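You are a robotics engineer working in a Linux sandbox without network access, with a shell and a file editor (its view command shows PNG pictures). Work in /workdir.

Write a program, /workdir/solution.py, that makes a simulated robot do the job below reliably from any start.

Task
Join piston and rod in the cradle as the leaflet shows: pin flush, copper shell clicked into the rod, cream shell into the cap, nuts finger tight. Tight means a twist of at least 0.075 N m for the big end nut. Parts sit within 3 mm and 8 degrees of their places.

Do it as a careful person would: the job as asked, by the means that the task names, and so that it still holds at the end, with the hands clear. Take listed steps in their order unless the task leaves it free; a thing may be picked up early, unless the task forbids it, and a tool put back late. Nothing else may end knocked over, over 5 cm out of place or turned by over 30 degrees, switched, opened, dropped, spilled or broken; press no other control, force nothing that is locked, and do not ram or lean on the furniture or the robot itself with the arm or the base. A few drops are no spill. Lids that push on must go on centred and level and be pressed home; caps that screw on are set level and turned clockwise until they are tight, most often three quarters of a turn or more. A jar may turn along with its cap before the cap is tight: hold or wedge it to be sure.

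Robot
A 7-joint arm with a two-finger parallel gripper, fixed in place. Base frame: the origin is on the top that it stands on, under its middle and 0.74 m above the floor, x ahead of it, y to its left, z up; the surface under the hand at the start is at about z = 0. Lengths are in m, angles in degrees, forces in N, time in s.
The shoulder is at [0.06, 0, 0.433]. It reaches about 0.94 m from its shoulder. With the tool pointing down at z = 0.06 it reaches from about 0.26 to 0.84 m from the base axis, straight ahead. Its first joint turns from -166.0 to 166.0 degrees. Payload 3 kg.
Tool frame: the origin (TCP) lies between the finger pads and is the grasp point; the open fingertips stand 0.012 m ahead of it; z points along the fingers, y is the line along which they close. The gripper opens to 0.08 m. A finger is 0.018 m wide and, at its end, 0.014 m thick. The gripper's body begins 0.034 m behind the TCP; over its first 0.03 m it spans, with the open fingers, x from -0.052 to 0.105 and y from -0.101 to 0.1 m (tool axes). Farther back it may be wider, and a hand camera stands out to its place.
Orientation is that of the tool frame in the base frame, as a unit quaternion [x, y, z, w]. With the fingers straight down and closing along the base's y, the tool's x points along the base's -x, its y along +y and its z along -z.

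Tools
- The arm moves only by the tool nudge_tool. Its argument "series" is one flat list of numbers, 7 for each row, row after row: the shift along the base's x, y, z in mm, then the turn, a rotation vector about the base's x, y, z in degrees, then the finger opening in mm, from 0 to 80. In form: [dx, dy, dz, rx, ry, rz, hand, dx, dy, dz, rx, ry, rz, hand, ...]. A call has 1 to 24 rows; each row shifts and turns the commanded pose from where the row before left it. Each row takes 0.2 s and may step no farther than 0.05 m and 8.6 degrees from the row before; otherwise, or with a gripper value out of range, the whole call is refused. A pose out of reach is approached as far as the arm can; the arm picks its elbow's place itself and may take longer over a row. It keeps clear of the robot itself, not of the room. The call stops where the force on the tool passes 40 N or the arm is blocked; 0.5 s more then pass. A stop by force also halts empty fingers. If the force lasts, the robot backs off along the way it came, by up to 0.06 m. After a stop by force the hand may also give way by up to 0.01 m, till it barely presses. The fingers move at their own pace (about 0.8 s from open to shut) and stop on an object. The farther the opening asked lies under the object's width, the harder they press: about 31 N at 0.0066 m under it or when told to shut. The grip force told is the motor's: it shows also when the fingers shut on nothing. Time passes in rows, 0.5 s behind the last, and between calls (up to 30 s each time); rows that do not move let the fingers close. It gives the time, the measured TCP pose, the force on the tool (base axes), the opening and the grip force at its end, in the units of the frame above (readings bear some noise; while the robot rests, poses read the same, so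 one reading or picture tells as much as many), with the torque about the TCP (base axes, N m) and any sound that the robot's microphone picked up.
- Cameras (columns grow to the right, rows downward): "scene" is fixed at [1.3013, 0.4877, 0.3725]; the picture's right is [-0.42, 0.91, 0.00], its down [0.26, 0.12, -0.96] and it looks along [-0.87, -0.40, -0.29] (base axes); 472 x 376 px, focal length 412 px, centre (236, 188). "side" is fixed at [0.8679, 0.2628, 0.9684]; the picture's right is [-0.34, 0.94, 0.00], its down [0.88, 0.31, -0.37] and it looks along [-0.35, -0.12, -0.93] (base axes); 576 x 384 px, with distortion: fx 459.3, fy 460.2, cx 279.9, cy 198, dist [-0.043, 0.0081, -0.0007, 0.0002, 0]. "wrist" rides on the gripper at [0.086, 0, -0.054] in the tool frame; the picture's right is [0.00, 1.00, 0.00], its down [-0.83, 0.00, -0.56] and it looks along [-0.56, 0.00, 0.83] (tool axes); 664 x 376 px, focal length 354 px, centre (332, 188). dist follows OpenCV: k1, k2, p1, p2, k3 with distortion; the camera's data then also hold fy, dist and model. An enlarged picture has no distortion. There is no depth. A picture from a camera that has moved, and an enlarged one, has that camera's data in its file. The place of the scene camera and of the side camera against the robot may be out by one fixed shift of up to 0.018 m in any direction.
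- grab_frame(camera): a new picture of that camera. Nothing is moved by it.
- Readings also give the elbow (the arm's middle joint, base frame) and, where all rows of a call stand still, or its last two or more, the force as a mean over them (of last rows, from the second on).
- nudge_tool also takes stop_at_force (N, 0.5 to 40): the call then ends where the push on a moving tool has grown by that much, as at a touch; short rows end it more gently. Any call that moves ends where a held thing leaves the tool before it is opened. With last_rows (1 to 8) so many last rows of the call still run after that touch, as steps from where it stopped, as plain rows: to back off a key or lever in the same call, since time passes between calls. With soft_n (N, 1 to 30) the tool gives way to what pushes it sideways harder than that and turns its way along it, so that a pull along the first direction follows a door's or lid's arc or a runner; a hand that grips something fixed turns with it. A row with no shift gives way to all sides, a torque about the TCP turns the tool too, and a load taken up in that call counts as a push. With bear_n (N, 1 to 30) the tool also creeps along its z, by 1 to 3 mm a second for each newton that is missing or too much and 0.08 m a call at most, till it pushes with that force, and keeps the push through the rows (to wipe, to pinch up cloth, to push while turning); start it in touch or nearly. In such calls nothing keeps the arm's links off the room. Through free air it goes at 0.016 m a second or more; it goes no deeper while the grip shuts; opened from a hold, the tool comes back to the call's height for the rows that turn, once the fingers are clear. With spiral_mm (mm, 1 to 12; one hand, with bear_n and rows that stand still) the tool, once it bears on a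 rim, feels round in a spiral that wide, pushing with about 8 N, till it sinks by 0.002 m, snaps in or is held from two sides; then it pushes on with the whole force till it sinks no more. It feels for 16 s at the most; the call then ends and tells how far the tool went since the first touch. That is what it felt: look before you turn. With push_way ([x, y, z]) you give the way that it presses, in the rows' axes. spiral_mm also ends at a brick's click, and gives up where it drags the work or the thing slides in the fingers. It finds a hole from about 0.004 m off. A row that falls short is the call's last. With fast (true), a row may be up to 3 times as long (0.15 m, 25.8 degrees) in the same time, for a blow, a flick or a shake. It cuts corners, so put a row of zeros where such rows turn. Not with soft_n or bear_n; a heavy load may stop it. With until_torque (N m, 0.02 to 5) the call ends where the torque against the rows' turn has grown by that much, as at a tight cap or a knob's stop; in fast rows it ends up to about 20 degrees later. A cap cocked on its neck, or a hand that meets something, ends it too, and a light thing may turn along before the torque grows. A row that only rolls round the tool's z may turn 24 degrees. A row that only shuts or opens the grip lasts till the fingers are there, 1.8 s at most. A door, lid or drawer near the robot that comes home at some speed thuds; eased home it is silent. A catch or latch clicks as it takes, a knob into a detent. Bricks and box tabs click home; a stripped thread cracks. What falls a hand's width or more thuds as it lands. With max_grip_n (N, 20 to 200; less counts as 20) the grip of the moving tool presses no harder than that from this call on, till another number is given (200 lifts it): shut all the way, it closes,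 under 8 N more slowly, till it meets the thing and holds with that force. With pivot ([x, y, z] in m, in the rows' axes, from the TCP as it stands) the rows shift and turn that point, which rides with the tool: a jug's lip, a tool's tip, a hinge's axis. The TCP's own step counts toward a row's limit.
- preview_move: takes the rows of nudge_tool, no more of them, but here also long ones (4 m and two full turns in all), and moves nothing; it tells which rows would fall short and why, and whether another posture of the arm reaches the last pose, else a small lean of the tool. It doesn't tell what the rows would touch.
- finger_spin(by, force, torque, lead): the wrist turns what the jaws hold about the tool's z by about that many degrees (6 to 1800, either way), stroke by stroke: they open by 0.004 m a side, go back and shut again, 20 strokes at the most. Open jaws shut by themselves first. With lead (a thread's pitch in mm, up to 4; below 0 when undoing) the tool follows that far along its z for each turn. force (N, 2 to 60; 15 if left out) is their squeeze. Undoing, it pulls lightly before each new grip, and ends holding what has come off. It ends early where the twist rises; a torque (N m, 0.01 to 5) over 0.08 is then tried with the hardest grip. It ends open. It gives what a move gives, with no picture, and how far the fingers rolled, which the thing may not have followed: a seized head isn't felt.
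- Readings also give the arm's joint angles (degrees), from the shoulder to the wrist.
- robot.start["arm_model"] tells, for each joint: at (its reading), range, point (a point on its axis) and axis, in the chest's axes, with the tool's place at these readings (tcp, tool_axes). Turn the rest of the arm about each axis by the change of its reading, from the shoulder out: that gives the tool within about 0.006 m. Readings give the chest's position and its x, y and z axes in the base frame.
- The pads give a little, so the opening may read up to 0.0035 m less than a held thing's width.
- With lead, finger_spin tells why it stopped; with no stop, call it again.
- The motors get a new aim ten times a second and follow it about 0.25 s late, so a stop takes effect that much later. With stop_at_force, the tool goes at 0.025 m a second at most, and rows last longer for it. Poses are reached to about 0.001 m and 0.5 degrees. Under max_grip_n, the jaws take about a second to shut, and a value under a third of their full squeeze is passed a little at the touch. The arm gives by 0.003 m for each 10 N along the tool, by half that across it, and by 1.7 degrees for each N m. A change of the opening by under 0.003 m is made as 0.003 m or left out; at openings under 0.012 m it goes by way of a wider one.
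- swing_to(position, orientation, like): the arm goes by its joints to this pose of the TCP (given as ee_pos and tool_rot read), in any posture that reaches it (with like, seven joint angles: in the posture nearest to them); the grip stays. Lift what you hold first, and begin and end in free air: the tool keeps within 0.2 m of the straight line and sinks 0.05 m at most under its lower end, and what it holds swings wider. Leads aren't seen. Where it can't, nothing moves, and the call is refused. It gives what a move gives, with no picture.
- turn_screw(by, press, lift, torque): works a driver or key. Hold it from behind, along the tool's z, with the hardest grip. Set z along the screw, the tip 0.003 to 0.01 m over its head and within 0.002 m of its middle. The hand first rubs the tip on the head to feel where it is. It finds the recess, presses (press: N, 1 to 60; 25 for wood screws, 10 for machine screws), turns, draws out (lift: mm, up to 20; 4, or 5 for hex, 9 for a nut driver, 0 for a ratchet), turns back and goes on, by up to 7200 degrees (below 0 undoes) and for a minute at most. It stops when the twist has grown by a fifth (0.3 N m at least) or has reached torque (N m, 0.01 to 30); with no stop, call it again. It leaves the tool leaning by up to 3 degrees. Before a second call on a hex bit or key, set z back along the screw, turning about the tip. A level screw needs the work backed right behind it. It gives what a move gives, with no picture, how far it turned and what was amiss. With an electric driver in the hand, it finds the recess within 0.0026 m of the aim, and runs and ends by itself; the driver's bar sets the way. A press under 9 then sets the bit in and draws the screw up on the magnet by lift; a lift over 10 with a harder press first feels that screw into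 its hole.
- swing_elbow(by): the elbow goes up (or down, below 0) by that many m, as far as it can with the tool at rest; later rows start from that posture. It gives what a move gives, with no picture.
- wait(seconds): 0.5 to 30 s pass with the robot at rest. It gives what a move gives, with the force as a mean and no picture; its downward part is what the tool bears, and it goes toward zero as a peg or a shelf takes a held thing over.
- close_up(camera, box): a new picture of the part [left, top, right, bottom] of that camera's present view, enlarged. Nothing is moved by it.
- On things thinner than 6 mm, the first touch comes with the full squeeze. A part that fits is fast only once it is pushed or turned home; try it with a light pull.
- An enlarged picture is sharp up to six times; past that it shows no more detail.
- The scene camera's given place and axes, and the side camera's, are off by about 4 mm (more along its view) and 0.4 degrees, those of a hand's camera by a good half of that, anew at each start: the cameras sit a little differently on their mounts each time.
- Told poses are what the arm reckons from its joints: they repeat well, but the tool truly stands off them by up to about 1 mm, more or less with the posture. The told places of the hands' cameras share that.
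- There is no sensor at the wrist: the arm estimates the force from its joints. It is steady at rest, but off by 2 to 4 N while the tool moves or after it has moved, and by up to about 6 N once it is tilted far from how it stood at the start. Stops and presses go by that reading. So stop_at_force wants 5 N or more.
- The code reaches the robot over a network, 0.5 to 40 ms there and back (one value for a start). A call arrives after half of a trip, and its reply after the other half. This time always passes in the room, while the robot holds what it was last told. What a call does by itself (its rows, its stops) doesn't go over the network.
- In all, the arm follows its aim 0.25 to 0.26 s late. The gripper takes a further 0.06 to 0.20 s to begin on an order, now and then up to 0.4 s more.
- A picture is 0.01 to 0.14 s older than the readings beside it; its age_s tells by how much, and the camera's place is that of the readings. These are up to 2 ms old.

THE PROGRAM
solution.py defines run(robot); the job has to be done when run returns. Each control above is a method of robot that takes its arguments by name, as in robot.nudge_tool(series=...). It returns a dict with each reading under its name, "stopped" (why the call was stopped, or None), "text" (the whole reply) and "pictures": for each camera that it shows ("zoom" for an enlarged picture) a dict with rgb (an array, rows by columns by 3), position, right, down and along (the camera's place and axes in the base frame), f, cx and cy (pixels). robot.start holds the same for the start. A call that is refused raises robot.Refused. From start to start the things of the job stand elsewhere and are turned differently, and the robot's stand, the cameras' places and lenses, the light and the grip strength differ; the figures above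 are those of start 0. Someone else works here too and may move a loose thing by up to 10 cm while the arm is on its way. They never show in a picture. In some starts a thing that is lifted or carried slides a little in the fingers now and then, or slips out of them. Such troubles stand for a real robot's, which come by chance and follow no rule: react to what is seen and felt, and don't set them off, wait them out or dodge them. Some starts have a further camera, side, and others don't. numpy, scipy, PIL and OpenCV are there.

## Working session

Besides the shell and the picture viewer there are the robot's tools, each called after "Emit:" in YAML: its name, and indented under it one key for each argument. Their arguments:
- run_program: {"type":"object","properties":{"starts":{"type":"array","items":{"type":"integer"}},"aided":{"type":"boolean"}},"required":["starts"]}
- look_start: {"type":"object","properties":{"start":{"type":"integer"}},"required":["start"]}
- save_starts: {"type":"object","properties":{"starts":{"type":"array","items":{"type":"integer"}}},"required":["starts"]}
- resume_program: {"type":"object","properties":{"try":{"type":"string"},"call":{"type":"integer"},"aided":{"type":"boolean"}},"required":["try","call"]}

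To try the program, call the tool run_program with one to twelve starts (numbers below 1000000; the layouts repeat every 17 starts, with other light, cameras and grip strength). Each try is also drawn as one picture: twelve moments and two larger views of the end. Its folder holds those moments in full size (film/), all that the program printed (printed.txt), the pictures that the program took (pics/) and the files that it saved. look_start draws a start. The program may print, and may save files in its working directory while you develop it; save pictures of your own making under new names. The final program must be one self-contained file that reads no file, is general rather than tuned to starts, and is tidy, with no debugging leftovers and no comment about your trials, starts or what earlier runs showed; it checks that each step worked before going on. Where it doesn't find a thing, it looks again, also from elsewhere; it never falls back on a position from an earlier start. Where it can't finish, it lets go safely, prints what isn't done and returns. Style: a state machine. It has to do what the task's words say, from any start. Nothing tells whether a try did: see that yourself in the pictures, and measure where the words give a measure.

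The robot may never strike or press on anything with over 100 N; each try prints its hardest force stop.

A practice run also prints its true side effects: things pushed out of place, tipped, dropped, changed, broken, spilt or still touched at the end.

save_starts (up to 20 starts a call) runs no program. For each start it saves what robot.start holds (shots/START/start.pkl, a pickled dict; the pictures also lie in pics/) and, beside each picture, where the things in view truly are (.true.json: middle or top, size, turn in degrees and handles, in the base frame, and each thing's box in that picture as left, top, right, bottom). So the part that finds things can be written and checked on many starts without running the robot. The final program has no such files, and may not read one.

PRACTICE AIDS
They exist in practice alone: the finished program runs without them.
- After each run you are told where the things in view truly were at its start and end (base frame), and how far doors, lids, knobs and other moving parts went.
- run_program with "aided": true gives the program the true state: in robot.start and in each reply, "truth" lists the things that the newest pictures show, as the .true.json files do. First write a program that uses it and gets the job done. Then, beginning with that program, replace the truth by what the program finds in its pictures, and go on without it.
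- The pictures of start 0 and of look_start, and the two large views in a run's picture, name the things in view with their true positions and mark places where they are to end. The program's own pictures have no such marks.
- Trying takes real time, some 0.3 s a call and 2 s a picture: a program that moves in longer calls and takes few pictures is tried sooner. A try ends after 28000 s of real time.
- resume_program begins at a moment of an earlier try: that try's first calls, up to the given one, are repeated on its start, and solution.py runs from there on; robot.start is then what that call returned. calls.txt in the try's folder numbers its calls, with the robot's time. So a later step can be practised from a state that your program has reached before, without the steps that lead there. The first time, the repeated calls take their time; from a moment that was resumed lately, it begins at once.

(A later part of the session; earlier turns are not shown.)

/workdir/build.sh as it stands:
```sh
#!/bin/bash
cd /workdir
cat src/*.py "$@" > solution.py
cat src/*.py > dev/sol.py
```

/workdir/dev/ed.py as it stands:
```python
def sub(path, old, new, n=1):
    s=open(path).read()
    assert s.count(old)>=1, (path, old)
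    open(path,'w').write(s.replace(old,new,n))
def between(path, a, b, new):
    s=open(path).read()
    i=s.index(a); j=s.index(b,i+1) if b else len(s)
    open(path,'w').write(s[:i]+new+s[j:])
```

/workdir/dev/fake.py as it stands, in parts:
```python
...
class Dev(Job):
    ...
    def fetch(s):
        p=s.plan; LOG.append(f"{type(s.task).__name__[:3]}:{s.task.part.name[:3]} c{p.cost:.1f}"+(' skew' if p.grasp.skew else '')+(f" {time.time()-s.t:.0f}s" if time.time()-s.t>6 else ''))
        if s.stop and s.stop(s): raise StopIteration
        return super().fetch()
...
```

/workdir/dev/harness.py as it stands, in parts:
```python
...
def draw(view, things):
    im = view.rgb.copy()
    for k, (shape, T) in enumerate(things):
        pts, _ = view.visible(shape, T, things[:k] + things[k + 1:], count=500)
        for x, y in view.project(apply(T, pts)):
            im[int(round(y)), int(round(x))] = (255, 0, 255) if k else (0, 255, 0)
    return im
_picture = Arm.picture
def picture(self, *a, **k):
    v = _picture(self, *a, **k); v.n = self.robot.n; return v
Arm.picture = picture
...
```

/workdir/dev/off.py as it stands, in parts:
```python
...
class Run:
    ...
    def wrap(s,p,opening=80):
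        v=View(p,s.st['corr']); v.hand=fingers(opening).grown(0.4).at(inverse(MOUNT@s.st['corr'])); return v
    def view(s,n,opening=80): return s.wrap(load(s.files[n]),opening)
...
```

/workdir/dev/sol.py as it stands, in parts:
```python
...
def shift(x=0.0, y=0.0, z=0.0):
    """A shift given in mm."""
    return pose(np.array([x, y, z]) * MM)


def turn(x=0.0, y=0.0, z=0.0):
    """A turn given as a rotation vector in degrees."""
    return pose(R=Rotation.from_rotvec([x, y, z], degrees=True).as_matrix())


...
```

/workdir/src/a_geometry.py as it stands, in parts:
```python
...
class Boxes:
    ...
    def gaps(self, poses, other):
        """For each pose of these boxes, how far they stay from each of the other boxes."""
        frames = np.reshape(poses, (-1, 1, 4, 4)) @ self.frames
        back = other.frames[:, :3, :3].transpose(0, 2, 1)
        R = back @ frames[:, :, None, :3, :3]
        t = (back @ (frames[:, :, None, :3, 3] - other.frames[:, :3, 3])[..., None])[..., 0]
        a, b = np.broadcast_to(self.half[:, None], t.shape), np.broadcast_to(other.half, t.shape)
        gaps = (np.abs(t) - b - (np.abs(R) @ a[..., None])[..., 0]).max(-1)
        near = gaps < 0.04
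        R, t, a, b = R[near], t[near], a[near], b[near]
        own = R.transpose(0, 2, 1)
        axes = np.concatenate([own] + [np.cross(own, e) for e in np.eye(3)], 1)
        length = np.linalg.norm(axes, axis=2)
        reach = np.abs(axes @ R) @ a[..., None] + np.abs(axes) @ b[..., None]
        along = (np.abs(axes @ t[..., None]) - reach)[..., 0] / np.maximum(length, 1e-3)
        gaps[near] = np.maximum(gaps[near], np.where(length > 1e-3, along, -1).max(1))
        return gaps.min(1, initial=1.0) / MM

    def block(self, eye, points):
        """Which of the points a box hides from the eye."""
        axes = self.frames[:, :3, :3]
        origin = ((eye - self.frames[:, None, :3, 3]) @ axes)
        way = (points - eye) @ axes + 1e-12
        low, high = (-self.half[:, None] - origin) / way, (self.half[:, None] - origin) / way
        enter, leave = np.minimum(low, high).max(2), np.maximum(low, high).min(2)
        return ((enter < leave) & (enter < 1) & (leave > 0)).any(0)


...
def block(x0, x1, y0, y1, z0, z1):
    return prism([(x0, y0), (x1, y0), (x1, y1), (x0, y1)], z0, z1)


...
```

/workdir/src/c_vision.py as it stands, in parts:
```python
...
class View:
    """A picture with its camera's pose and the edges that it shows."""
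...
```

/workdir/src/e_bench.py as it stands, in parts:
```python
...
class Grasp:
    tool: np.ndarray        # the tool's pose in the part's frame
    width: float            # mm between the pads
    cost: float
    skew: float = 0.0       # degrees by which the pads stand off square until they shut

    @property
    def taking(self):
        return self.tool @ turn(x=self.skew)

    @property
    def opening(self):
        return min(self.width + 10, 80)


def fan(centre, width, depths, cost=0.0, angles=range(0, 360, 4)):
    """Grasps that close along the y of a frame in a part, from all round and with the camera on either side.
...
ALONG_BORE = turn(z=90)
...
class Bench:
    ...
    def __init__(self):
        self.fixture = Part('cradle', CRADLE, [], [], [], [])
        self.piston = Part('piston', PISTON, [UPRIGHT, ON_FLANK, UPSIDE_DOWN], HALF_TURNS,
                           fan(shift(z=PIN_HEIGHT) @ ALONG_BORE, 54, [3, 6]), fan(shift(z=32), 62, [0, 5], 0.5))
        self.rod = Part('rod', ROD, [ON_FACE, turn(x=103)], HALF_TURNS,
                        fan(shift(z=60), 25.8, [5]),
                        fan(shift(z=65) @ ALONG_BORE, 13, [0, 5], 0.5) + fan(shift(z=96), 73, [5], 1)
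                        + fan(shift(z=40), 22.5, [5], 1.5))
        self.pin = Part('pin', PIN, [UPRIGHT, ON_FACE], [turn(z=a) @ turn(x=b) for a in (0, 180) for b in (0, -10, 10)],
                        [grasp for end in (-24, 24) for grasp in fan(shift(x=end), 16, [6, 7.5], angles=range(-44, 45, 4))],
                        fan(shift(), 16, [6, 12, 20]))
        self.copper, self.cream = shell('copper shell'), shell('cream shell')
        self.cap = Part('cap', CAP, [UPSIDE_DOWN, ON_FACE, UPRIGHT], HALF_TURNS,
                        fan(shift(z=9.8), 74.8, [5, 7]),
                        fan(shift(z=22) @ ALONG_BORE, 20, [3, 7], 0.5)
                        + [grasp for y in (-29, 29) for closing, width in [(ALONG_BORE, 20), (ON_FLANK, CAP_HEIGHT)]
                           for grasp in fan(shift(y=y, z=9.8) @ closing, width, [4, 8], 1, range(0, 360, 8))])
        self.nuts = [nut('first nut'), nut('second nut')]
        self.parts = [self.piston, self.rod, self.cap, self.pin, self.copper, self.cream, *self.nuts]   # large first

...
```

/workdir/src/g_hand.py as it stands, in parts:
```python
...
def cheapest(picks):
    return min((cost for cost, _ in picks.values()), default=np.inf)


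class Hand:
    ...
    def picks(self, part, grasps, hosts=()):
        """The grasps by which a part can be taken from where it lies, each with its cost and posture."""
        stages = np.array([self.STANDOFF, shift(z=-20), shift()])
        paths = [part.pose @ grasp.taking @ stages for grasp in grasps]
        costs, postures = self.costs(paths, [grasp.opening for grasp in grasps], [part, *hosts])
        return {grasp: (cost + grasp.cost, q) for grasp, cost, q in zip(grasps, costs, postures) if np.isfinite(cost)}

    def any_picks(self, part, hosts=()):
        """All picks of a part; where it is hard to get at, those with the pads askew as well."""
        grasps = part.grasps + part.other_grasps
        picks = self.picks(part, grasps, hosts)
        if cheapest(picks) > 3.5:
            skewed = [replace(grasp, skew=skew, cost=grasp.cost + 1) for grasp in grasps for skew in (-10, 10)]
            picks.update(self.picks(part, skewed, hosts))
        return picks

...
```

```bash
cd /workdir && python3 - <<'EOF'
import sys; sys.path.insert(0,'dev')
from ed import *
sub('src/e_bench.py', """    skew: float = 0.0       # degrees by which the pads stand off square until they shut

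    @property
    def taking(self):
        return self.tool @ turn(x=self.skew)

    @property
    def opening(self):
        return min(self.width + 10, 80)
""", """    skew: tuple = (0, 0, 0)     # the turn by which the pads stand off square until they shut

    @property
    def taking(self):
        return self.tool @ turn(*self.skew)

    @property
    def opening(self):
        slant = np.radians(abs(self.skew[2]))
        return min(self.width / np.cos(slant) + 18 * np.tan(slant) + 10, 80)
""")
sub('src/e_bench.py', """    tool: np.ndarray        # the tool's pose in the part's frame
    width: float            # mm between the pads
""", """    tool: np.ndarray            # the tool's pose in the part's frame
    width: float                # mm between the pads
""")
sub('src/g_hand.py', """        if cheapest(picks) > 3.5:
            skewed = [replace(grasp, skew=skew, cost=grasp.cost + 1) for grasp in grasps for skew in (-10, 10)]
            picks.update(self.picks(part, skewed, hosts))
""", """        for more, skew in enumerate([(10, 0, 0), (0, 0, 16), (0, 0, 32)], 1):
            if cheapest(picks) > 2.5 + more:
                picks.update(self.picks(part, [replace(grasp, skew=side * np.array(skew), cost=grasp.cost + more)
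                                               for grasp in grasps for side in (1, -1) if grasp.width < 65], hosts))
""")
sub('src/e_bench.py', """fan(shift(z=60), 25.8, [5]),
                        fan(shift(z=65) @ ALONG_BORE, 13, [0, 5], 0.5) + fan(shift(z=96), 73, [5], 1)
                        + fan(shift(z=40), 22.5, [5], 1.5))
""", """fan(shift(z=60), 25.8, [5]) + fan(shift(z=62) @ ALONG_BORE, 13, [5], 2),
                        fan(shift(z=96), 73, [5], 1) + fan(shift(z=40), 22.5, [5], 1.5))
""")
sub('dev/fake.py', "if p.grasp.skew else", "if np.any(p.grasp.skew) else")
EOF
./build.sh; cd dev; export OMP_NUM_THREADS=1; (timeout 570 python3 drops.py 3 24 0 > /tmp/d1.txt & timeout 570 python3 drops.py 1 24 0 >/tmp/d2.txt; wait); cat /tmp/d1.txt /tmp/d2.txt | cut -c1-260; cd ..; ./build.sh dev/harness.py
```

```text
3:9 L6 drop copper shell [113. -37.] up[-0.  0. -1.] FAIL   !! Setback: the copper shell cannot be got at.
3:10 L1 drop copper shell [ 101. -138.] up[-0.  0. -1.] FAIL Lay:cop c9.8 | Lay:cop c6.8
step 3 failed 2 of 24
step 1 failed 0 of 24
```

Emit:
run_program:
  starts: [102,103,105,106,107,108,111,112,114,115,116,117]

```text
start 102: the program ran to its end; ended at 1209 s after 650 calls; force stops 0; side effects: none; picture: runs/027_start102/film.png
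truly, at the start (base frame, m): slipper piston middle [0.349, 0.077, 0.036], turned -10.0 degrees; forged rod middle [0.379, -0.038, 0.022], turned -53.0 degrees; bright piston pin middle [0.604, 0.343, 0.02], turned -41.0 degrees; big end cap middle [0.53, 0.027, 0.027], turned 96.0 degrees; copper rod shell middle [0.49, 0.364, 0.023], turned -9.0 degrees; cream cap shell middle [0.545, 0.277, 0.023], turned -100.0 degrees; big end nut middle [0.648, 0.088, 0.007], turned -86.0 degrees; big end nut middle [0.757, 0.368, 0.007], turned -45.0 degrees; piston cradle middle [0.449, 0.173, 0.089], turned 45.0 degrees; piston job board middle [0.463, 0.159, 0.012], turned 45.0 degrees
truly, at the end (base frame, m): slipper piston middle [0.449, 0.173, 0.069], turned 45.0 degrees; forged rod middle [0.444, 0.179, 0.132], turned -136.0 degrees; bright piston pin middle [0.449, 0.173, 0.071], turned 135.0 degrees; big end cap middle [0.438, 0.185, 0.19], turned -136.0 degrees; copper rod shell middle [0.441, 0.182, 0.164], turned 44.0 degrees; cream cap shell middle [0.439, 0.184, 0.186], turned -136.0 degrees; big end nut middle [0.458, 0.164, 0.205], turned -121.0 degrees; big end nut middle [0.417, 0.206, 0.197], turned 1.0 degrees; piston cradle middle [0.449, 0.173, 0.089], turned 45.0 degrees; piston job board middle [0.463, 0.159, 0.012], turned 45.0 degrees; piston leaflet middle [0.296, 0.468, 0.133], turned 43.0 degrees
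Setback: the copper shell has slipped out of the fingers.
Setback: the cream shell has slipped out of the fingers.
Piston and rod are joined.

start 103: the program did not end by itself; ended at 58 s after 59 calls; force stops 0; side effects: none; picture: runs/027_start103/film.png
truly, at the start (base frame, m): slipper piston middle [0.181, 0.306, 0.036], turned -27.0 degrees; forged rod middle [0.273, 0.139, 0.022], turned -54.0 degrees; bright piston pin middle [0.498, 0.52, 0.02], turned -43.0 degrees; big end cap middle [0.457, 0.483, 0.027], turned 38.0 degrees; copper rod shell middle [0.562, 0.307, 0.011], turned 152.0 degrees; cream cap shell middle [0.426, 0.439, 0.023], turned 79.0 degrees; big end nut middle [0.488, 0.346, 0.019], turned 69.0 degrees; big end nut middle [0.715, 0.484, 0.007], turned -142.0 degrees; piston cradle middle [0.343, 0.35, 0.089], turned 45.0 degrees; piston job board middle [0.357, 0.336, 0.012], turned 45.0 degrees
truly, at the end (base frame, m): slipper piston middle [0.181, 0.306, 0.036], turned -27.0 degrees; forged rod middle [0.273, 0.139, 0.022], turned -54.0 degrees; bright piston pin middle [0.498, 0.52, 0.02], turned -43.0 degrees; big end cap middle [0.457, 0.483, 0.027], turned 38.0 degrees; copper rod shell middle [0.562, 0.307, 0.011], turned 152.0 degrees; cream cap shell middle [0.426, 0.439, 0.023], turned 79.0 degrees; big end nut middle [0.488, 0.346, 0.019], turned 69.0 degrees; big end nut middle [0.715, 0.484, 0.007], turned -142.0 degrees; piston cradle middle [0.343, 0.35, 0.089], turned 45.0 degrees; piston job board middle [0.357, 0.336, 0.012], turned 45.0 degrees; piston leaflet middle [0.192, 0.617, 0.133], turned 56.0 degrees

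start 105: the program ran to its end; ended at 1242 s after 647 calls; force stops 0; side effects: none; picture: runs/027_start105/film.png
truly, at the start (base frame, m): slipper piston middle [0.219, 0.31, 0.036], turned 179.0 degrees; forged rod middle [0.345, 0.241, 0.022], turned -9.0 degrees; bright piston pin middle [0.235, 0.67, 0.02], turned 2.0 degrees; big end cap middle [0.434, 0.58, 0.017], turned -51.0 degrees; copper rod shell middle [0.149, 0.565, 0.023], turned 1.0 degrees; cream cap shell middle [0.349, 0.599, 0.023], turned 28.0 degrees; big end nut middle [0.217, 0.57, 0.019], turned 40.0 degrees; big end nut middle [0.435, 0.432, 0.007], turned 175.0 degrees; piston cradle middle [0.245, 0.44, 0.089], turned 90.0 degrees; piston job board middle [0.265, 0.44, 0.012], turned 90.0 degrees
truly, at the end (base frame, m): slipper piston middle [0.246, 0.44, 0.069], turned -91.0 degrees; forged rod middle [0.238, 0.44, 0.132], turned -91.0 degrees; bright piston pin middle [0.246, 0.44, 0.071], turned 179.0 degrees; big end cap middle [0.23, 0.44, 0.19], turned 89.0 degrees; copper rod shell middle [0.234, 0.44, 0.164], turned -90.0 degrees; cream cap shell middle [0.23, 0.44, 0.186], turned 89.0 degrees; big end nut middle [0.2, 0.441, 0.197], turned -15.0 degrees; big end nut middle [0.258, 0.44, 0.205], turned -137.0 degrees; piston cradle middle [0.245, 0.44, 0.089], turned 90.0 degrees; piston job board middle [0.265, 0.44, 0.012], turned 90.0 degrees; piston leaflet middle [-0.088, 0.463, 0.133], turned 95.0 degrees
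Setback: the piston has slipped out of the fingers.
Piston and rod are joined.

start 106: the program did not end by itself; ended at 49 s after 55 calls; force stops 0; side effects: none; picture: runs/027_start106/film.png
truly, at the start (base frame, m): slipper piston middle [0.262, 0.134, 0.036], turned 45.0 degrees; forged rod middle [0.344, 0.068, 0.022], turned -52.0 degrees; bright piston pin middle [0.569, 0.449, 0.02], turned -42.0 degrees; big end cap middle [0.445, 0.419, 0.027], turned -160.0 degrees; copper rod shell middle [0.591, 0.276, 0.023], turned -63.0 degrees; cream cap shell middle [0.465, 0.108, 0.023], turned 58.0 degrees; big end nut middle [0.57, 0.155, 0.007], turned 156.0 degrees; big end nut middle [0.515, 0.418, 0.019], turned -18.0 degrees; piston leaflet middle [0.227, 0.453, 0.133], turned 46.0 degrees; piston cradle middle [0.414, 0.279, 0.089], turned 45.0 degrees; piston job board middle [0.428, 0.265, 0.012], turned 45.0 degrees
truly, at the end (base frame, m): slipper piston middle [0.2, 0.181, 0.036], turned 45.0 degrees; forged rod middle [0.344, 0.068, 0.022], turned -51.0 degrees; bright piston pin middle [0.569, 0.449, 0.02], turned -44.0 degrees; big end cap middle [0.445, 0.419, 0.027], turned -160.0 degrees; copper rod shell middle [0.591, 0.276, 0.023], turned -63.0 degrees; cream cap shell middle [0.465, 0.108, 0.023], turned 58.0 degrees; big end nut middle [0.57, 0.155, 0.007], turned 156.0 degrees; big end nut middle [0.515, 0.418, 0.019], turned -18.0 degrees; piston cradle middle [0.414, 0.279, 0.089], turned 45.0 degrees; piston job board middle [0.428, 0.265, 0.012], turned 45.0 degrees; piston leaflet middle [0.227, 0.453, 0.133], turned 46.0 degrees

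start 107: the program did not end by itself; ended at 64 s after 64 calls; force stops 0; side effects: none; picture: runs/027_start107/film.png
truly, at the start (base frame, m): slipper piston middle [0.283, 0.06, 0.036], turned 4.0 degrees; forged rod middle [0.241, -0.095, 0.022], turned -99.0 degrees; bright piston pin middle [0.67, 0.015, 0.02], turned -88.0 degrees; big end cap middle [0.511, -0.122, 0.027], turned -46.0 degrees; copper rod shell middle [0.324, -0.187, 0.01], turned -85.0 degrees; cream cap shell middle [0.591, -0.175, 0.017], turned -153.0 degrees; big end nut middle [0.781, 0.124, 0.007], turned 92.0 degrees; big end nut middle [0.455, -0.196, 0.007], turned -152.0 degrees; piston cradle middle [0.44, 0.005, 0.089], turned 0.0 degrees; piston job board middle [0.44, -0.015, 0.012], turned 0.0 degrees
truly, at the end (base frame, m): slipper piston middle [0.283, 0.06, 0.036], turned 4.0 degrees; forged rod middle [0.241, -0.095, 0.022], turned -99.0 degrees; bright piston pin middle [0.67, 0.015, 0.02], turned -88.0 degrees; big end cap middle [0.511, -0.122, 0.027], turned -46.0 degrees; copper rod shell middle [0.324, -0.187, 0.01], turned -85.0 degrees; cream cap shell middle [0.591, -0.175, 0.017], turned -153.0 degrees; big end nut middle [0.781, 0.124, 0.007], turned 92.0 degrees; big end nut middle [0.455, -0.196, 0.007], turned -152.0 degrees; piston cradle middle [0.44, 0.005, 0.089], turned 0.0 degrees; piston job board middle [0.44, -0.015, 0.012], turned 0.0 degrees; piston leaflet middle [0.347, 0.318, 0.133], turned -7.0 degrees

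start 108: the program ran to its end; ended at 1084 s after 517 calls; force stops 0; side effects: none; picture: runs/027_start108/film.png
truly, at the start (base frame, m): slipper piston middle [0.562, 0.227, 0.036], turned -59.0 degrees; forged rod middle [0.344, 0.068, 0.022], turned -57.0 degrees; bright piston pin middle [0.569, 0.449, 0.02], turned -43.0 degrees; big end cap middle [0.285, 0.197, 0.027], turned -54.0 degrees; copper rod shell middle [0.688, 0.283, 0.011], turned 37.0 degrees; cream cap shell middle [0.731, 0.339, 0.011], turned 138.0 degrees; big end nut middle [0.545, 0.378, 0.019], turned 32.0 degrees; big end nut middle [0.495, 0.419, 0.019], turned 106.0 degrees; piston leaflet middle [0.183, 0.431, 0.133], turned 42.0 degrees; piston cradle middle [0.414, 0.279, 0.089], turned 45.0 degrees; piston job board middle [0.428, 0.265, 0.012], turned 45.0 degrees
truly, at the end (base frame, m): slipper piston middle [0.414, 0.279, 0.069], turned -136.0 degrees; forged rod middle [0.408, 0.284, 0.132], turned -136.0 degrees; bright piston pin middle [0.414, 0.278, 0.071], turned 134.0 degrees; big end cap middle [0.403, 0.29, 0.19], turned 43.0 degrees; copper rod shell middle [0.405, 0.287, 0.164], turned 43.0 degrees; cream cap shell middle [0.403, 0.289, 0.186], turned 43.0 degrees; big end nut middle [0.422, 0.269, 0.205], turned -93.0 degrees; big end nut middle [0.382, 0.311, 0.198], turned 61.0 degrees; piston cradle middle [0.414, 0.279, 0.089], turned 45.0 degrees; piston job board middle [0.428, 0.265, 0.012], turned 45.0 degrees; piston leaflet middle [0.183, 0.431, 0.133], turned 42.0 degrees
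Setback: the arm cannot get to a place to look from.
Piston and rod are joined.

start 111: the program ran to its end; ended at 1138 s after 590 calls; force stops 0; side effects: none; picture: runs/027_start111/film.png
truly, at the start (base frame, m): slipper piston middle [0.505, 0.039, 0.032], turned -63.0 degrees; forged rod middle [0.344, -0.002, 0.022], turned -72.0 degrees; bright piston pin middle [0.569, 0.379, 0.02], turned -43.0 degrees; big end cap middle [0.568, 0.129, 0.027], turned 79.0 degrees; copper rod shell middle [0.636, 0.167, 0.012], turned 38.0 degrees; cream cap shell middle [0.506, 0.303, 0.023], turned -33.0 degrees; big end nut middle [0.539, 0.188, 0.019], turned -108.0 degrees; big end nut middle [0.454, 0.325, 0.019], turned 96.0 degrees; piston leaflet middle [0.272, 0.49, 0.133], turned 30.0 degrees; piston cradle middle [0.414, 0.209, 0.089], turned 45.0 degrees; piston job board middle [0.428, 0.195, 0.012], turned 45.0 degrees
truly, at the end (base frame, m): slipper piston middle [0.414, 0.208, 0.069], turned 45.0 degrees; forged rod middle [0.408, 0.214, 0.132], turned -136.0 degrees; bright piston pin middle [0.414, 0.208, 0.071], turned 135.0 degrees; big end cap middle [0.403, 0.22, 0.19], turned -136.0 degrees; copper rod shell middle [0.405, 0.217, 0.164], turned 44.0 degrees; cream cap shell middle [0.403, 0.22, 0.186], turned 44.0 degrees; big end nut middle [0.422, 0.199, 0.205], turned -121.0 degrees; big end nut middle [0.382, 0.241, 0.197], turned 120.0 degrees; piston cradle middle [0.414, 0.209, 0.089], turned 45.0 degrees; piston job board middle [0.428, 0.195, 0.012], turned 45.0 degrees; piston leaflet middle [0.272, 0.49, 0.133], turned 30.0 degrees
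Setback: the copper shell has slipped out of the fingers.
Piston and rod are joined.

start 112: the program ran to its end; ended at 1112 s after 564 calls; force stops 0; side effects: none; picture: runs/027_start112/film.png
truly, at the start (base frame, m): slipper piston middle [0.12, 0.276, 0.036], turned 45.0 degrees; forged rod middle [0.202, 0.21, 0.022], turned -53.0 degrees; bright piston pin middle [0.428, 0.591, 0.02], turned -42.0 degrees; big end cap middle [0.339, 0.564, 0.027], turned 133.0 degrees; copper rod shell middle [0.606, 0.479, 0.011], turned 68.0 degrees; cream cap shell middle [0.42, 0.489, 0.023], turned -61.0 degrees; big end nut middle [0.444, 0.45, 0.019], turned 73.0 degrees; big end nut middle [0.393, 0.337, 0.019], turned 157.0 degrees
truly, at the end (base frame, m): slipper piston middle [0.272, 0.42, 0.069], turned 44.0 degrees; forged rod middle [0.267, 0.426, 0.132], turned -136.0 degrees; bright piston pin middle [0.272, 0.42, 0.071], turned -46.0 degrees; big end cap middle [0.261, 0.432, 0.19], turned -136.0 degrees; copper rod shell middle [0.264, 0.429, 0.164], turned 44.0 degrees; cream cap shell middle [0.262, 0.431, 0.186], turned 43.0 degrees; big end nut middle [0.24, 0.453, 0.198], turned 2.0 degrees; big end nut middle [0.281, 0.411, 0.205], turned 60.0 degrees; piston cradle middle [0.272, 0.421, 0.089], turned 45.0 degrees; piston job board middle [0.286, 0.407, 0.012], turned 45.0 degrees; piston leaflet middle [0.016, 0.598, 0.133], turned 33.0 degrees
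solution.py:359: RuntimeWarning: overflow encountered in multiply
  layer[:] = np.minimum(4 * cv2.distanceTransform(layer, cv2.DIST_L2, 3), 255)
Setback: the first nut is not where it seemed to be.
Piston and rod are joined.

start 114: the program did not end by itself; ended at 43 s after 51 calls; force stops 0; side effects: none; picture: runs/027_start114/film.png
truly, at the start (base frame, m): slipper piston middle [0.303, 0.178, 0.036], turned -63.0 degrees; forged rod middle [0.344, 0.068, 0.022], turned -52.0 degrees; bright piston pin middle [0.569, 0.449, 0.02], turned -41.0 degrees; big end cap middle [0.501, 0.072, 0.015], turned -44.0 degrees; copper rod shell middle [0.486, 0.148, 0.023], turned -59.0 degrees; cream cap shell middle [0.599, 0.231, 0.023], turned 44.0 degrees; big end nut middle [0.738, 0.458, 0.007], turned 135.0 degrees; big end nut middle [0.615, 0.551, 0.007], turned 171.0 degrees; piston cradle middle [0.414, 0.279, 0.089], turned 45.0 degrees; piston job board middle [0.428, 0.265, 0.012], turned 45.0 degrees
truly, at the end (base frame, m): slipper piston middle [0.303, 0.178, 0.036], turned -63.0 degrees; forged rod middle [0.344, 0.068, 0.022], turned -52.0 degrees; bright piston pin middle [0.569, 0.449, 0.02], turned -41.0 degrees; big end cap middle [0.501, 0.072, 0.015], turned -44.0 degrees; copper rod shell middle [0.486, 0.148, 0.023], turned -59.0 degrees; cream cap shell middle [0.599, 0.231, 0.023], turned 44.0 degrees; big end nut middle [0.738, 0.458, 0.007], turned 135.0 degrees; big end nut middle [0.615, 0.551, 0.007], turned 171.0 degrees; piston cradle middle [0.414, 0.279, 0.089], turned 45.0 degrees; piston job board middle [0.428, 0.265, 0.012], turned 45.0 degrees

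start 115: the program did not end by itself; ended at 95 s after 75 calls; force stops 0; side effects: none; picture: runs/027_start115/film.png
truly, at the start (base frame, m): slipper piston middle [0.34, 0.23, 0.036], turned 90.0 degrees; forged rod middle [0.445, 0.241, 0.022], turned -12.0 degrees; bright piston pin middle [0.335, 0.67, 0.02], turned 3.0 degrees; big end cap middle [0.508, 0.571, 0.027], turned 15.0 degrees; copper rod shell middle [0.36, 0.33, 0.023], turned -92.0 degrees; cream cap shell middle [0.391, 0.575, 0.023], turned -4.0 degrees; big end nut middle [0.466, 0.361, 0.019], turned -14.0 degrees; big end nut middle [0.534, 0.47, 0.007], turned 176.0 degrees; piston cradle middle [0.345, 0.44, 0.089], turned 90.0 degrees; piston job board middle [0.365, 0.44, 0.012], turned 90.0 degrees; piston leaflet middle [0.087, 0.458, 0.133], turned 89.0 degrees
truly, at the end (base frame, m): slipper piston middle [0.34, 0.23, 0.036], turned 90.0 degrees; forged rod middle [0.445, 0.241, 0.022], turned -12.0 degrees; bright piston pin middle [0.335, 0.67, 0.02], turned 3.0 degrees; big end cap middle [0.508, 0.571, 0.027], turned 15.0 degrees; copper rod shell middle [0.36, 0.33, 0.023], turned -92.0 degrees; cream cap shell middle [0.391, 0.575, 0.023], turned -4.0 degrees; big end nut middle [0.466, 0.361, 0.019], turned -14.0 degrees; big end nut middle [0.534, 0.47, 0.007], turned 176.0 degrees; piston job board middle [0.365, 0.44, 0.012], turned 90.0 degrees; piston cradle middle [0.345, 0.44, 0.089], turned 90.0 degrees; piston leaflet middle [0.087, 0.458, 0.133], turned 89.0 degrees

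start 116: the program ran to its end; ended at 1261 s after 612 calls; force stops 0; side effects: none; picture: runs/027_start116/film.png
truly, at the start (base frame, m): slipper piston middle [0.277, 0.24, 0.036], turned 45.0 degrees; forged rod middle [0.309, 0.104, 0.022], turned -52.0 degrees; bright piston pin middle [0.534, 0.484, 0.02], turned -42.0 degrees; big end cap middle [0.686, 0.506, 0.015], turned -167.0 degrees; copper rod shell middle [0.457, 0.124, 0.011], turned 102.0 degrees; cream cap shell middle [0.41, 0.175, 0.023], turned -178.0 degrees; big end nut middle [0.538, 0.21, 0.007], turned 69.0 degrees; big end nut middle [0.616, 0.265, 0.007], turned -103.0 degrees; piston cradle middle [0.378, 0.315, 0.089], turned 45.0 degrees; piston job board middle [0.392, 0.301, 0.012], turned 45.0 degrees
truly, at the end (base frame, m): slipper piston middle [0.379, 0.314, 0.069], turned 44.0 degrees; forged rod middle [0.373, 0.32, 0.132], turned -136.0 degrees; bright piston pin middle [0.379, 0.314, 0.071], turned 134.0 degrees; big end cap middle [0.367, 0.326, 0.19], turned -136.0 degrees; copper rod shell middle [0.37, 0.323, 0.164], turned -136.0 degrees; cream cap shell middle [0.368, 0.325, 0.186], turned -136.0 degrees; big end nut middle [0.387, 0.305, 0.205], turned -60.0 degrees; big end nut middle [0.347, 0.347, 0.198], turned -116.0 degrees; piston cradle middle [0.379, 0.315, 0.089], turned 45.0 degrees; piston job board middle [0.393, 0.301, 0.012], turned 45.0 degrees; piston leaflet middle [0.198, 0.583, 0.133], turned 36.0 degrees
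Setback: the first nut is not where it seemed to be.
Piston and rod are joined.

start 117: the program ran to its end; ended at 1042 s after 506 calls; force stops 0; side effects: none; picture: runs/027_start117/film.png
truly, at the start (base frame, m): slipper piston middle [0.362, 0.239, 0.036], turned -12.0 degrees; forged rod middle [0.202, 0.139, 0.022], turned -65.0 degrees; bright piston pin middle [0.428, 0.52, 0.02], turned -42.0 degrees; big end cap middle [0.358, 0.45, 0.027], turned 128.0 degrees; copper rod shell middle [0.604, 0.513, 0.011], turned -10.0 degrees; cream cap shell middle [0.445, 0.303, 0.023], turned 27.0 degrees; big end nut middle [0.634, 0.424, 0.007], turned 142.0 degrees; big end nut middle [0.345, 0.499, 0.019], turned 46.0 degrees; piston cradle middle [0.272, 0.35, 0.089], turned 45.0 degrees; piston job board middle [0.286, 0.336, 0.012], turned 45.0 degrees; piston leaflet middle [0.069, 0.553, 0.133], turned 50.0 degrees
truly, at the end (base frame, m): slipper piston middle [0.273, 0.35, 0.069], turned 44.0 degrees; forged rod middle [0.267, 0.355, 0.132], turned -136.0 degrees; bright piston pin middle [0.272, 0.349, 0.071], turned 134.0 degrees; big end cap middle [0.261, 0.361, 0.19], turned -136.0 degrees; copper rod shell middle [0.264, 0.358, 0.164], turned 43.0 degrees; cream cap shell middle [0.262, 0.361, 0.186], turned 45.0 degrees; big end nut middle [0.281, 0.341, 0.205], turned 116.0 degrees; big end nut middle [0.24, 0.383, 0.197], turned 4.0 degrees; piston cradle middle [0.272, 0.35, 0.089], turned 45.0 degrees; piston job board middle [0.286, 0.336, 0.012], turned 45.0 degrees; piston leaflet middle [0.069, 0.553, 0.133], turned 50.0 degrees
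Piston and rod are joined.
```

```bash
cd /workdir; for s in 103 106 107 114 115; do echo == $s; tail -n 2 runs/027_start$s/log.txt | cut -c1-160; tail -n 3 runs/027_start$s/printed.txt | cut -c1-200; tail -n 1 runs/027_start$s/calls.txt | cut -c1-160; done; free -m; cat /sys/fs/cgroup/memory.events /sys/fs/cgroup/memory.max /sys/fs/cgroup/memory.peak 2>/dev/null; dmesg 2>/dev/null | tail -5; df -h /workdir | tail -1
```

```text
== 103
== saved 22 t 27.9 real 26 cpu 3
  measure piston [57, 59] 0.75/221 [-146.02   82.9    35.72] up [-0. -0.  1.] moved [-0.64  0.07 -0.28]
59 57.7 s close_up
== 106
== saved 20 t 25.5 real 25 cpu 3
55 48.8 s close_up
== 107
== saved 21 t 26.8 real 24 cpu 3
64 64.0 s swing_to
== 114
== saved 20 t 25.8 real 25 cpu 3
51 43.0 s close_up
== 115
  measure rod [64, 67] 0.83/368 [-199.02  -99.73   21.63] up [-1. -0.  0.] moved [ 0.07 -0.07 -0.02]
  measure cap [71, 75] 0.82/291 [ 130.85 -163.29   26.9 ] up [-0. -0. -1.] moved [-0.03  0.1   0.15]
75 95.3 s close_up
               total        used        free      shared  buff/cache   available
Mem:            3984         313        3737          13         115        3671
Swap:              0           0           0
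/dev/vda        252G  3.7G   78G   5% /
```

```bash
cd /workdir && cat src/c_vision.py
```

```text
# ------------------------------------------------------------------------------------ vision

CHANCE = 0.35       # the share of any outline that falls on edges in a busy picture


class View:
    """A picture with its camera's pose and the edges that it shows."""
    BINS = 12

    def __init__(self, picture, correction=np.eye(4)):
        axes = np.c_[picture['right'], picture['down'], picture['along']]
        self.told = pose(picture['position'], Rotation.from_matrix(axes).as_matrix())
        self.pose = self.nominal = self.told @ correction
        self.f, self.centre = picture['f'], np.array([picture['cx'], picture['cy']]) - 0.5
        self.rgb = np.asarray(picture['rgb'])
        self.size = np.array(self.rgb.shape[1::-1])
        self.tone = cv2.GaussianBlur(np.log(self.rgb.astype(np.float32) + 20), (0, 0), 1.0)
        self.hand = Boxes()
        dx, dy = (cv2.Sobel(self.tone, cv2.CV_32F, *order) / 8 for order in ((1, 0), (0, 1)))
        channel = np.argmax(dx ** 2 + dy ** 2, 2)[..., None]
        dx, dy = (np.take_along_axis(d, channel, 2)[..., 0] for d in (dx, dy))
        self.noise = max(float(np.median(np.hypot(dx, dy))), 0.003)
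        self.edges = cv2.Canny(np.int16(dx * 1e4), np.int16(dy * 1e4), self.noise * 2.5e4,
                               self.noise * 4.5e4, L2gradient=True) > 0
        self.facing, self.strength = np.arctan2(dy, dx)[self.edges], np.hypot(dx, dy)[self.edges] / self.noise
        self.distance = np.ones((self.BINS, *self.edges.shape), np.uint8)       # to edges, in quarter pixels
        for k, layer in enumerate(self.distance):
            layer[self.edges] = np.abs(np.sin(self.facing - k * np.pi / self.BINS)) > 0.3
            layer[:] = np.minimum(4 * cv2.distanceTransform(layer, cv2.DIST_L2, 3), 255)

    @property
    def eye(self):
        return self.pose[:3, 3]

    def project(self, points):
        local = (points - self.eye) @ self.pose[:3, :3]
        return self.centre + self.f * local[..., :2] / np.maximum(local[..., 2:], 1e-3)

    def on_plane(self, pixels, height):
        """Where the rays of some pixels meet a level plane."""
        flat = (np.asarray(pixels) - self.centre) / self.f
        rays = np.concatenate([flat, np.ones_like(flat[..., :1])], -1) @ self.pose[:3, :3].T
        return self.eye + rays * (height - self.eye[2]) / np.minimum(rays[..., 2:], -1e-3)

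    def scale(self, point):
        """Pixels for each mm at a point."""
        return self.f * MM / max((point - self.eye) @ self.pose[:3, 2], 0.02)

    def inside(self, pixels):
        return ((pixels > 3) & (pixels < self.size - 4)).all(-1)

    def trace(self, points, directions):
        """The pixels of points on edges, and the edges' normals in the picture."""
        pixels = self.project(points)
        along = self.project(points + 1e-4 * directions) - pixels
        return pixels, unit(along[:, ::-1] * [1, -1] + 1e-12)

    def bins(self, normals):
        return np.round(np.arctan2(normals[:, 1], normals[:, 0]) * self.BINS / np.pi).astype(int) % self.BINS

    def visible(self, shape, T, others=(), count=500, creases=True):
        """The outline of a shape, in its own frame, as far as nothing hides it in this view."""
        points, directions = shape.outline(apply(inverse(T), self.eye), count, creases)
        world = apply(T, points)
        seen = self.inside(self.project(world)) & ~self.hand.at(self.pose).block(self.eye, world)
        for other, place in others:
            back = inverse(place)
            seen &= ~other.hides(apply(back, self.eye), apply(back, world))
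        return points[seen], directions[seen]

    def search(self, pixels, normals, reach):
        """How far along its normal the likeliest edge lies from each pixel, and how clear it is."""
        steps = np.arange(-int(2 * reach) - 3, int(2 * reach) + 4)
        profile = 0
        for aside in (-1.5, 0, 1.5):
            start = pixels + aside * normals[:, ::-1] * [1, -1]
            at = (start[:, None] + steps[:, None] * normals[:, None]).astype(np.float32)
            profile = profile + cv2.remap(self.tone, at, None, cv2.INTER_LINEAR, None, cv2.BORDER_REPLICATE) / 3
        slope = np.abs(profile[:, 2:] - profile[:, :-2]).max(2) / 2
        before, here, after = slope[:, :-2], slope[:, 1:-1], slope[:, 2:]
        clarity = np.clip((here / self.noise - 2) / 6, 0, 1) * ((here > before) & (here >= after))
        offset = steps[2:-2] + 0.5 * (before - after) / np.minimum(before - 2 * here + after, -1e-9)
        likely = np.sqrt(clarity) * here ** 0.25 * np.exp(-0.5 * (steps[2:-2] / reach) ** 2)
        best = np.arange(len(pixels)), likely.argmax(1)
        return np.where(clarity[best] > 0, offset[best], 0), clarity[best]


def stitch(upper, lower):
    """Two pictures, one above the other and at the same exposure."""
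    gain = np.median((upper[-1] + 1.0) / (lower[0] + 1.0), axis=0)
    return np.vstack([upper / np.sqrt(gain), lower * np.sqrt(gain)])


def hits(shape, T, views, others=()):
    """For each visible point of a shape's outline, whether it lies on an edge of the pictures."""
    found = []
    for view in views:
        points, directions = view.visible(shape, T, others)
        pixels, normals = view.trace(apply(T, points), directions @ T[:3, :3].T)
        x, y = np.round(pixels).astype(int).T
        slack = max(1.5, 0.35 * view.scale(apply(T, shape.middle)))
        found += list(view.distance[view.bins(normals), y, x] <= 4 * slack)
    return np.array(found)


def agreement(shape, T, views, others=()):
    """The share of a shape's visible outline that the pictures bear out."""
    found = hits(shape, T, views, others)
    return found.sum() / max(len(found), 60 * len(views))


def evidence(shape, T, views, others=()):
    """How much more of a shape's outline the pictures bear out than chance would."""
    return (hits(shape, T, views, others) - CHANCE).sum()


def edge_equations(view, T, outline, reach):
    """Weighted equations for the twist of a pose that brings an outline onto a picture's edges."""
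    points, directions = outline
    world = apply(T, points)
    pixels, normals = view.trace(world, directions @ T[:3, :3].T)
    scale = view.scale(world.mean(0))
    reach = max(reach * scale, 1.5)
    offset, clarity = view.search(pixels, normals, reach)
    local = (world - view.eye) @ view.pose[:3, :3]
    pull = np.c_[normals, -(normals * local[:, :2]).sum(1) / local[:, 2]] * view.f / local[:, 2:]
    pull = pull @ view.pose[:3, :3].T
    weight = np.sqrt(clarity) / (1 + (offset / (0.6 * reach)) ** 2) / (1.0 + 0.3 * scale + 0.3 * reach)
    return world, pull * weight[:, None], offset * weight


def twist_rows(T, world, pull):
    """How a twist of the frame T moves points along their pull."""
    pull, arm = pull @ T[:3, :3], (world - T[:3, 3]) @ T[:3, :3]
    return np.c_[pull, np.cross(arm, pull)]


def spread(mm, degrees):
    """Standard deviations of a twist."""
    return np.r_[np.broadcast_to(mm, 3) * MM, np.radians(np.broadcast_to(degrees, 3))]


def refine(shape, T, views, doubt, reaches, others=(), anchors=(), sway=0.4, about=None):
    """Fit the pose of a shape to pictures, from a guess with the given doubt about a frame of the shape.

    Each view may stand off its pose by about sway mm; anchors, things with known poses, tell how.
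    Returns the pose; the views' poses are corrected in place.
    """
    deviation = np.r_[doubt, np.full(3 * len(views), sway * MM + 1e-9)]
    about = pose(shape.middle) if about is None else about
    state, guess = np.zeros(len(deviation)), T
    for view in views:
        view.pose = view.nominal
    for reach in reaches:
        things = [(shape, T), *anchors]
        outlines = [[view.visible(*thing, [*others, *things[:k], *things[k + 1:]], creases=reach < 0.8)
                     for k, thing in enumerate(things)] for view in views]
        for _ in range(2):
            normal, right = np.diag(deviation ** -2), -state / deviation ** 2
            for i, view in enumerate(views):
                for k, outline in enumerate(outlines[i]):
                    if len(outline[0]) < 8:
                        continue
                    place = things[k][1] if k else T
                    world, pull, offset = edge_equations(view, place, outline, min(reach, 1.0) if k else reach)
                    rows = np.zeros((len(pull), len(state)))
                    rows[:, 6 + 3 * i:9 + 3 * i] = -pull
                    if k == 0:
                        rows[:, :6] = twist_rows(T @ about, world, pull)
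                    normal, right = normal + rows.T @ rows, right + rows.T @ offset
            state = state + np.linalg.solve(normal, right)
            T = guess @ about @ twist(state[:6]) @ inverse(about)
            for i, view in enumerate(views):
                view.pose = moved(view.nominal, state[6 + 3 * i:9 + 3 * i])
    return T


def match(shape, guesses, view, radius, slack, level=True):
    """Slide each guessed pose over the picture by up to radius mm, on its level or across the view.

    Returns the poses, the best first.
    """
    scale = view.scale(apply(guesses[0], shape.middle))
    slack = max(slack * scale, 1.5)
    stride, span = max(int(slack), 1), int(radius * scale)
    steps = np.arange(-(span // stride), span // stride + 1) * stride
    pad = span + 1
    table = np.uint8(255 * np.exp(-0.5 * (np.arange(256) / 4 / slack) ** 2))
    merit = np.pad([cv2.LUT(layer, table) for layer in view.distance], [(0, 0), (pad, pad), (pad, pad)])
    slides = (steps[:, None] * merit.shape[2] + steps).ravel()
    results = []
    for T in guesses:
        eye = apply(inverse(T), view.eye)
        points, directions = shape.sketch(eye) if len(guesses) > 80 else view.visible(shape, T, count=300)
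        pixels, normals = view.trace(apply(T, points), directions @ T[:3, :3].T)
        seen = view.inside(pixels)
        x, y = np.round(pixels[seen]).astype(int).T + pad
        cells = np.ravel_multi_index((view.bins(normals[seen]), y, x), merit.shape)
        scores = merit.ravel()[cells[:, None] + slides].sum(0) / 255 - CHANCE * seen.sum()
        slide = steps[list(divmod(scores.argmax(), len(steps)))][::-1]
        middle = apply(T, shape.middle)
        if level:
            found = view.on_plane(view.project(middle) + slide, middle[2])
        else:
            found = middle + view.pose[:3, :2] @ slide * MM / view.scale(middle)
        results.append((scores.max(), moved(T, found - middle)))
    return [T for _, T in sorted(results, key=lambda result: -result[0])]


def calibrate(cradle, views, finger_view, tips):
    """Fit the camera's error on its mount and the cradle's pose to pictures of the cradle and the fingertips."""
    finger_view.pose = finger_view.told = MOUNT
    finger_view.hand = Boxes()
    sights = [(finger_view, tips, np.eye(4))] + [(view, CRADLE, cradle) for view in views]
    slides = [T[:3, 3] - match(shape, [T], view, 14, 1.0, level=False)[0][:3, 3] for view, shape, T in sights]
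    state = np.r_[np.zeros(12), np.ravel(slides)]
    deviation = np.r_[spread(3, 0.25), spread([20, 20, 1], [0.03, 0.03, 5]),
                      np.repeat([0.02] + [0.5] * len(views), 3) * MM]
    for reach in (1.5, 1.5, 1.5, 1, 1, 1, 0.7, 0.5, 0.3, 0.3):
        correction, place = twist(state[:6]), cradle @ twist(state[6:12])
        normal, right = np.diag(deviation ** -2), -state / deviation ** 2
        for i, (view, shape, T) in enumerate(sights):
            own, T = slice(12 + 3 * i, 15 + 3 * i), place if i else T
            view.pose = moved(view.told @ correction, state[own])
            world, pull, offset = edge_equations(view, T, view.visible(shape, T, (), 900, reach < 0.8), reach)
            rows = np.zeros((len(pull), len(state)))
            rows[:, :6], rows[:, own] = -twist_rows(view.pose, world, pull), -pull
            if i:
                rows[:, 6:12] = twist_rows(T, world, pull)
            normal, right = normal + rows.T @ rows, right + rows.T @ offset
        state = state + np.linalg.solve(normal, right)
    return twist(state[:6]), cradle @ twist(state[6:12])


def peaks(field, width, count):
    """The pixels and heights of the highest peaks of a field."""
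    rows, columns = np.nonzero((field > 0) & (field == cv2.dilate(field, np.ones((int(width) | 1,) * 2, np.uint8))))
    best = np.argsort(-field[rows, columns])[:count]
    return np.c_[columns, rows][best], field[rows, columns][best]


def green_spots(view, count=3):
    """The places at the height of the cradle's plate that are greenest against their surroundings."""
    green = view.tone[..., 1] - view.tone[..., 0]
    width = 50 * view.scale(view.on_plane(view.centre, 0))
    contrast = cv2.GaussianBlur(green, (0, 0), width) - cv2.GaussianBlur(green, (0, 0), 2 * width)
    return view.on_plane(peaks(contrast, 31, count)[0], PLATE_TOP * MM) * [1, 1, 0]


def busy_spots(view, chosen, radius, count):
    """The pixels round which the chosen edges of a picture run in most directions, and how busy it is there."""
    width, cell = 0.55 * radius / MM * view.scale(view.on_plane(view.centre, 0)), 4
    rows, columns = np.array(np.nonzero(view.edges)) // cell
    weights = chosen * np.clip(view.strength / 15, 0, 1)
    sums = np.zeros((*(view.size[::-1] // cell + 1), 3))
    np.add.at(sums, (rows, columns), weights[:, None] * np.cos(np.outer(view.facing, [0, 2, 2]) - [0, 0, np.pi / 2]))
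    sums = cv2.GaussianBlur(sums, (0, 0), width / cell, borderType=cv2.BORDER_CONSTANT)
    pixels, heights = peaks(sums[..., 0] - 0.75 * np.hypot(sums[..., 1], sums[..., 2]), 2 * width / cell, count)
    return (pixels + 0.5) * cell, heights * width / cell ** 2


def redness(view, T):
    """How much redder than blue a shell looks."""
    points = [(x, 20.5 * np.cos(a), -20.5 * np.sin(a)) for x in (-6, 0, 6) for a in np.linspace(0.2, np.pi - 0.2, 15)]
    x, y = np.clip(view.project(apply(T, np.array(points) * MM)), 0, view.size - 1).astype(int).T
    return np.median(view.tone[y, x, 0] - view.tone[y, x, 2])


def wobbles(shape):
    """Small turns about a shape's middle."""
    return np.array([pose(shape.middle) @ turn(*a) @ pose(-shape.middle) for a in product((-7, -3.5, 0, 3.5, 7), repeat=3)])


def attitudes(shape, ups=None):
    """Poses about a shape's middle, turned all round each of some upward directions; by default, all that differ."""
    step = np.clip(0.22 / shape.radius, 3, 15)
    if ups is None:
        step, height = max(step, 10), np.linspace(-0.995, 0.995, 240)
        around = np.arange(len(height)) * np.pi * (3 - np.sqrt(5))
        ups = np.c_[np.sqrt(1 - height ** 2)[:, None] * np.c_[np.cos(around), np.sin(around)], height]
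        ups = ups[ups[:, 1] > 0]
    yaws = [turn(z=a) for a in np.arange(0, 360, step)]
    return np.concatenate([yaws @ (aligning(up, EZ) @ pose(-shape.middle)) for up in ups])
```

```bash
cd /workdir && python3 - <<'EOF'
import sys; sys.path.insert(0,'dev')
from ed import *
sub('src/c_vision.py', """        self.rgb = np.asarray(picture['rgb'])
        self.size = np.array(self.rgb.shape[1::-1])
        self.tone = cv2.GaussianBlur(np.log(self.rgb.astype(np.float32) + 20), (0, 0), 1.0)
""", """        self.tone = cv2.GaussianBlur(np.log(np.float32(picture['rgb']) + 20), (0, 0), 1.0)
        self.size = np.array(self.tone.shape[1::-1])
""")
sub('src/c_vision.py', "np.minimum(4 * cv2.distanceTransform(layer, cv2.DIST_L2, 3), 255)", "4 * np.minimum(cv2.distanceTransform(layer, cv2.DIST_L2, 3), 63.75)")
sub('src/c_vision.py', """    gain = np.median((upper[-1] + 1.0) / (lower[0] + 1.0), axis=0)
    return np.vstack([upper / np.sqrt(gain), lower * np.sqrt(gain)])
""", """    gain = np.float32(np.median((upper[-1] + 1.0) / (lower[0] + 1.0), axis=0))
    return np.vstack([upper / np.sqrt(gain), lower * np.sqrt(gain)])
""")
sub('src/a_geometry.py', """        frames = np.reshape(poses, (-1, 1, 4, 4)) @ self.frames
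""", """        poses = np.reshape(poses, (-1, 1, 4, 4))
        if len(poses) > 200:
            return np.vstack([self.gaps(half, other) for half in np.array_split(poses, 2)])
        frames = poses @ self.frames
""")
sub('src/a_geometry.py', """        axes = self.frames[:, :3, :3]
        origin =""", """        if len(points) > 4000:
            return np.concatenate([self.block(eye, half) for half in np.array_split(points, 2)])
        axes = self.frames[:, :3, :3]
        origin =""")
sub('dev/harness.py', "v = _picture(self, *a, **k); v.n = self.robot.n; return v", "v = _picture(self, *a, **k); v.n = self.robot.n; return v")
sub('dev/harness.py', "    im = view.rgb.copy()\n", "    im = np.uint8(np.clip(np.exp(view.tone) - 20, 0, 255))\n")
sub('dev/off.py', "v=View(p,s.st['corr']); ", "v=View(p,s.st['corr']); v.rgb=np.uint8(np.clip(p['rgb'],0,255)); ")
EOF
./build.sh; (cd dev; OMP_NUM_THREADS=1 python3 mem.py); for s in 112 116; do grep -E "nut|Setback" runs/027_start$s/log.txt | grep -v "^nut at" | cut -c1-170 | head -12; done; head -3 runs/026_start8/log.txt | cut -c1-200
```

```text
start traced now/peak [6, 6] rss 96
mosaics traced now/peak [168, 224] rss 323
unexplained traced now/peak [168, 184] rss 323
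piston traced now/peak [169, 208] rss 329
rod traced now/peak [170, 213] rss 334
cap traced now/peak [172, 210] rss 333
pin traced now/peak [173, 210] rss 333
del traced now/peak [12, 173] rss 273
picks traced now/peak [19, 33] rss 277
lay traced now/peak [19, 35] rss 277
measure traced now/peak [19, 39] rss 277
  measure first nut [98, 101] 0.88/353 [ 141.99 -101.38   18.52] up [-0. -0. -1.] moved [-0.21 -0.5   1.89]
  measure second nut [103, 106] 0.88/358 [  26.   -145.23   18.53] up [-0. -0. -1.] moved [-0.15 -0.14  1.34]
  measure failed the first nut is not where it seemed to be 425 [ 141.99 -101.38   18.52]
Setback: the first nut is not where it seemed to be.
  measure first nut [460, 464] 0.90/377 [  66.7  -111.87   18.4 ] up [-0.  0. -1.] moved [-0.66 -0.13  2.27]
  measure first nut [466, 470] 0.88/363 [  66.75 -111.91   18.76] up [-0.  0. -1.] moved [0.06 0.01 0.36]
plan RunNut first nut cost 2.1 w13 skew (0, 0, 0) tilt 0 > 7 [ 23.  41.  20. 126. -42.  20. -69.] [ 70.   9.   0. 137. -11.  37. -86.]
  track first nut [473] 0.88/167 moved [-0.05  0.1   0.36] [0.06 0.02 0.03] sway [ 0. -0.  0.]
  track first nut [481] 0.87/120 moved [-0.43  0.21  0.84] [-0.13 -0.18 -0.04] sway [-0.05 -0.24  0.08]
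  track first nut [483] 0.79/101 moved [-0.21  0.5   0.48] [-0.12 -0.07  0.01] sway [ 0.11 -0.03 -0.01]
enter first nut (0, 0) 1.11
  track first nut [490] 0.87/178 moved [-0.05 -0.18  3.16] [-0.4  -0.29  0.83] sway [-0.34 -0.23  0.11]
  measure first nut [93, 96] 0.88/367 [ 132.7  -203.44    6.28] up [-0.  0.  1.] moved [0.71 0.57 1.73]
  measure second nut [98, 101] 0.83/323 [  38.41 -187.69    6.84] up [0. 1. 0.] moved [ 1.49 -5.64 -9.  ]
  measure failed the first nut is not where it seemed to be 421 [ 132.7  -203.44    6.28]
Setback: the first nut is not where it seemed to be.
  measure first nut [457, 459] 0.88/363 [ 103.61 -213.43    6.63] up [-0.  0. -1.] moved [-0.86  0.35  1.76]
  measure first nut [461, 464] 0.85/339 [ 103.7  -213.44    6.56] up [-0. -0. -1.] moved [ 0.07  0.05 -0.07]
plan RunNut first nut cost 2.0 w13 skew (0, 0, 0) tilt -0 > 7 [ 30.  46.  -5. 112.  10.  22. -88.] [  52.    3.    1.  146.  -13.   32. -102.]
  track first nut [467] 0.90/174 moved [ 0.09 -0.01 -0.04] [-0.01  0.05 -0.01] sway [-0. -0. -0.]
  track first nut [476] 0.88/125 moved [ 0.26 -0.4   0.44] [-0.03  0.04 -0.02] sway [ 0.03 -0.02  0.04]
  track first nut [478] 0.71/84 moved [ 0.41 -0.56  0.4 ] [0.26 0.16 0.01] sway [0.06 0.16 0.04]
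enter first nut (0, 0) 0.99
  track first nut [485] 0.89/183 moved [ 0.15 -0.04  2.74] [-0.02 -0.23  0.23] sway [ 0.1  -0.18  0.1 ]
Setback: the pictures of the cradle do not agree.
== saved 40 t 51.1 real 39 cpu 4
  measure piston [76, 80] 0.80/238 [-210.59    4.86   35.43] up [-0.  0.  1.] moved [-0.17 -0.45 -0.2 ]
```

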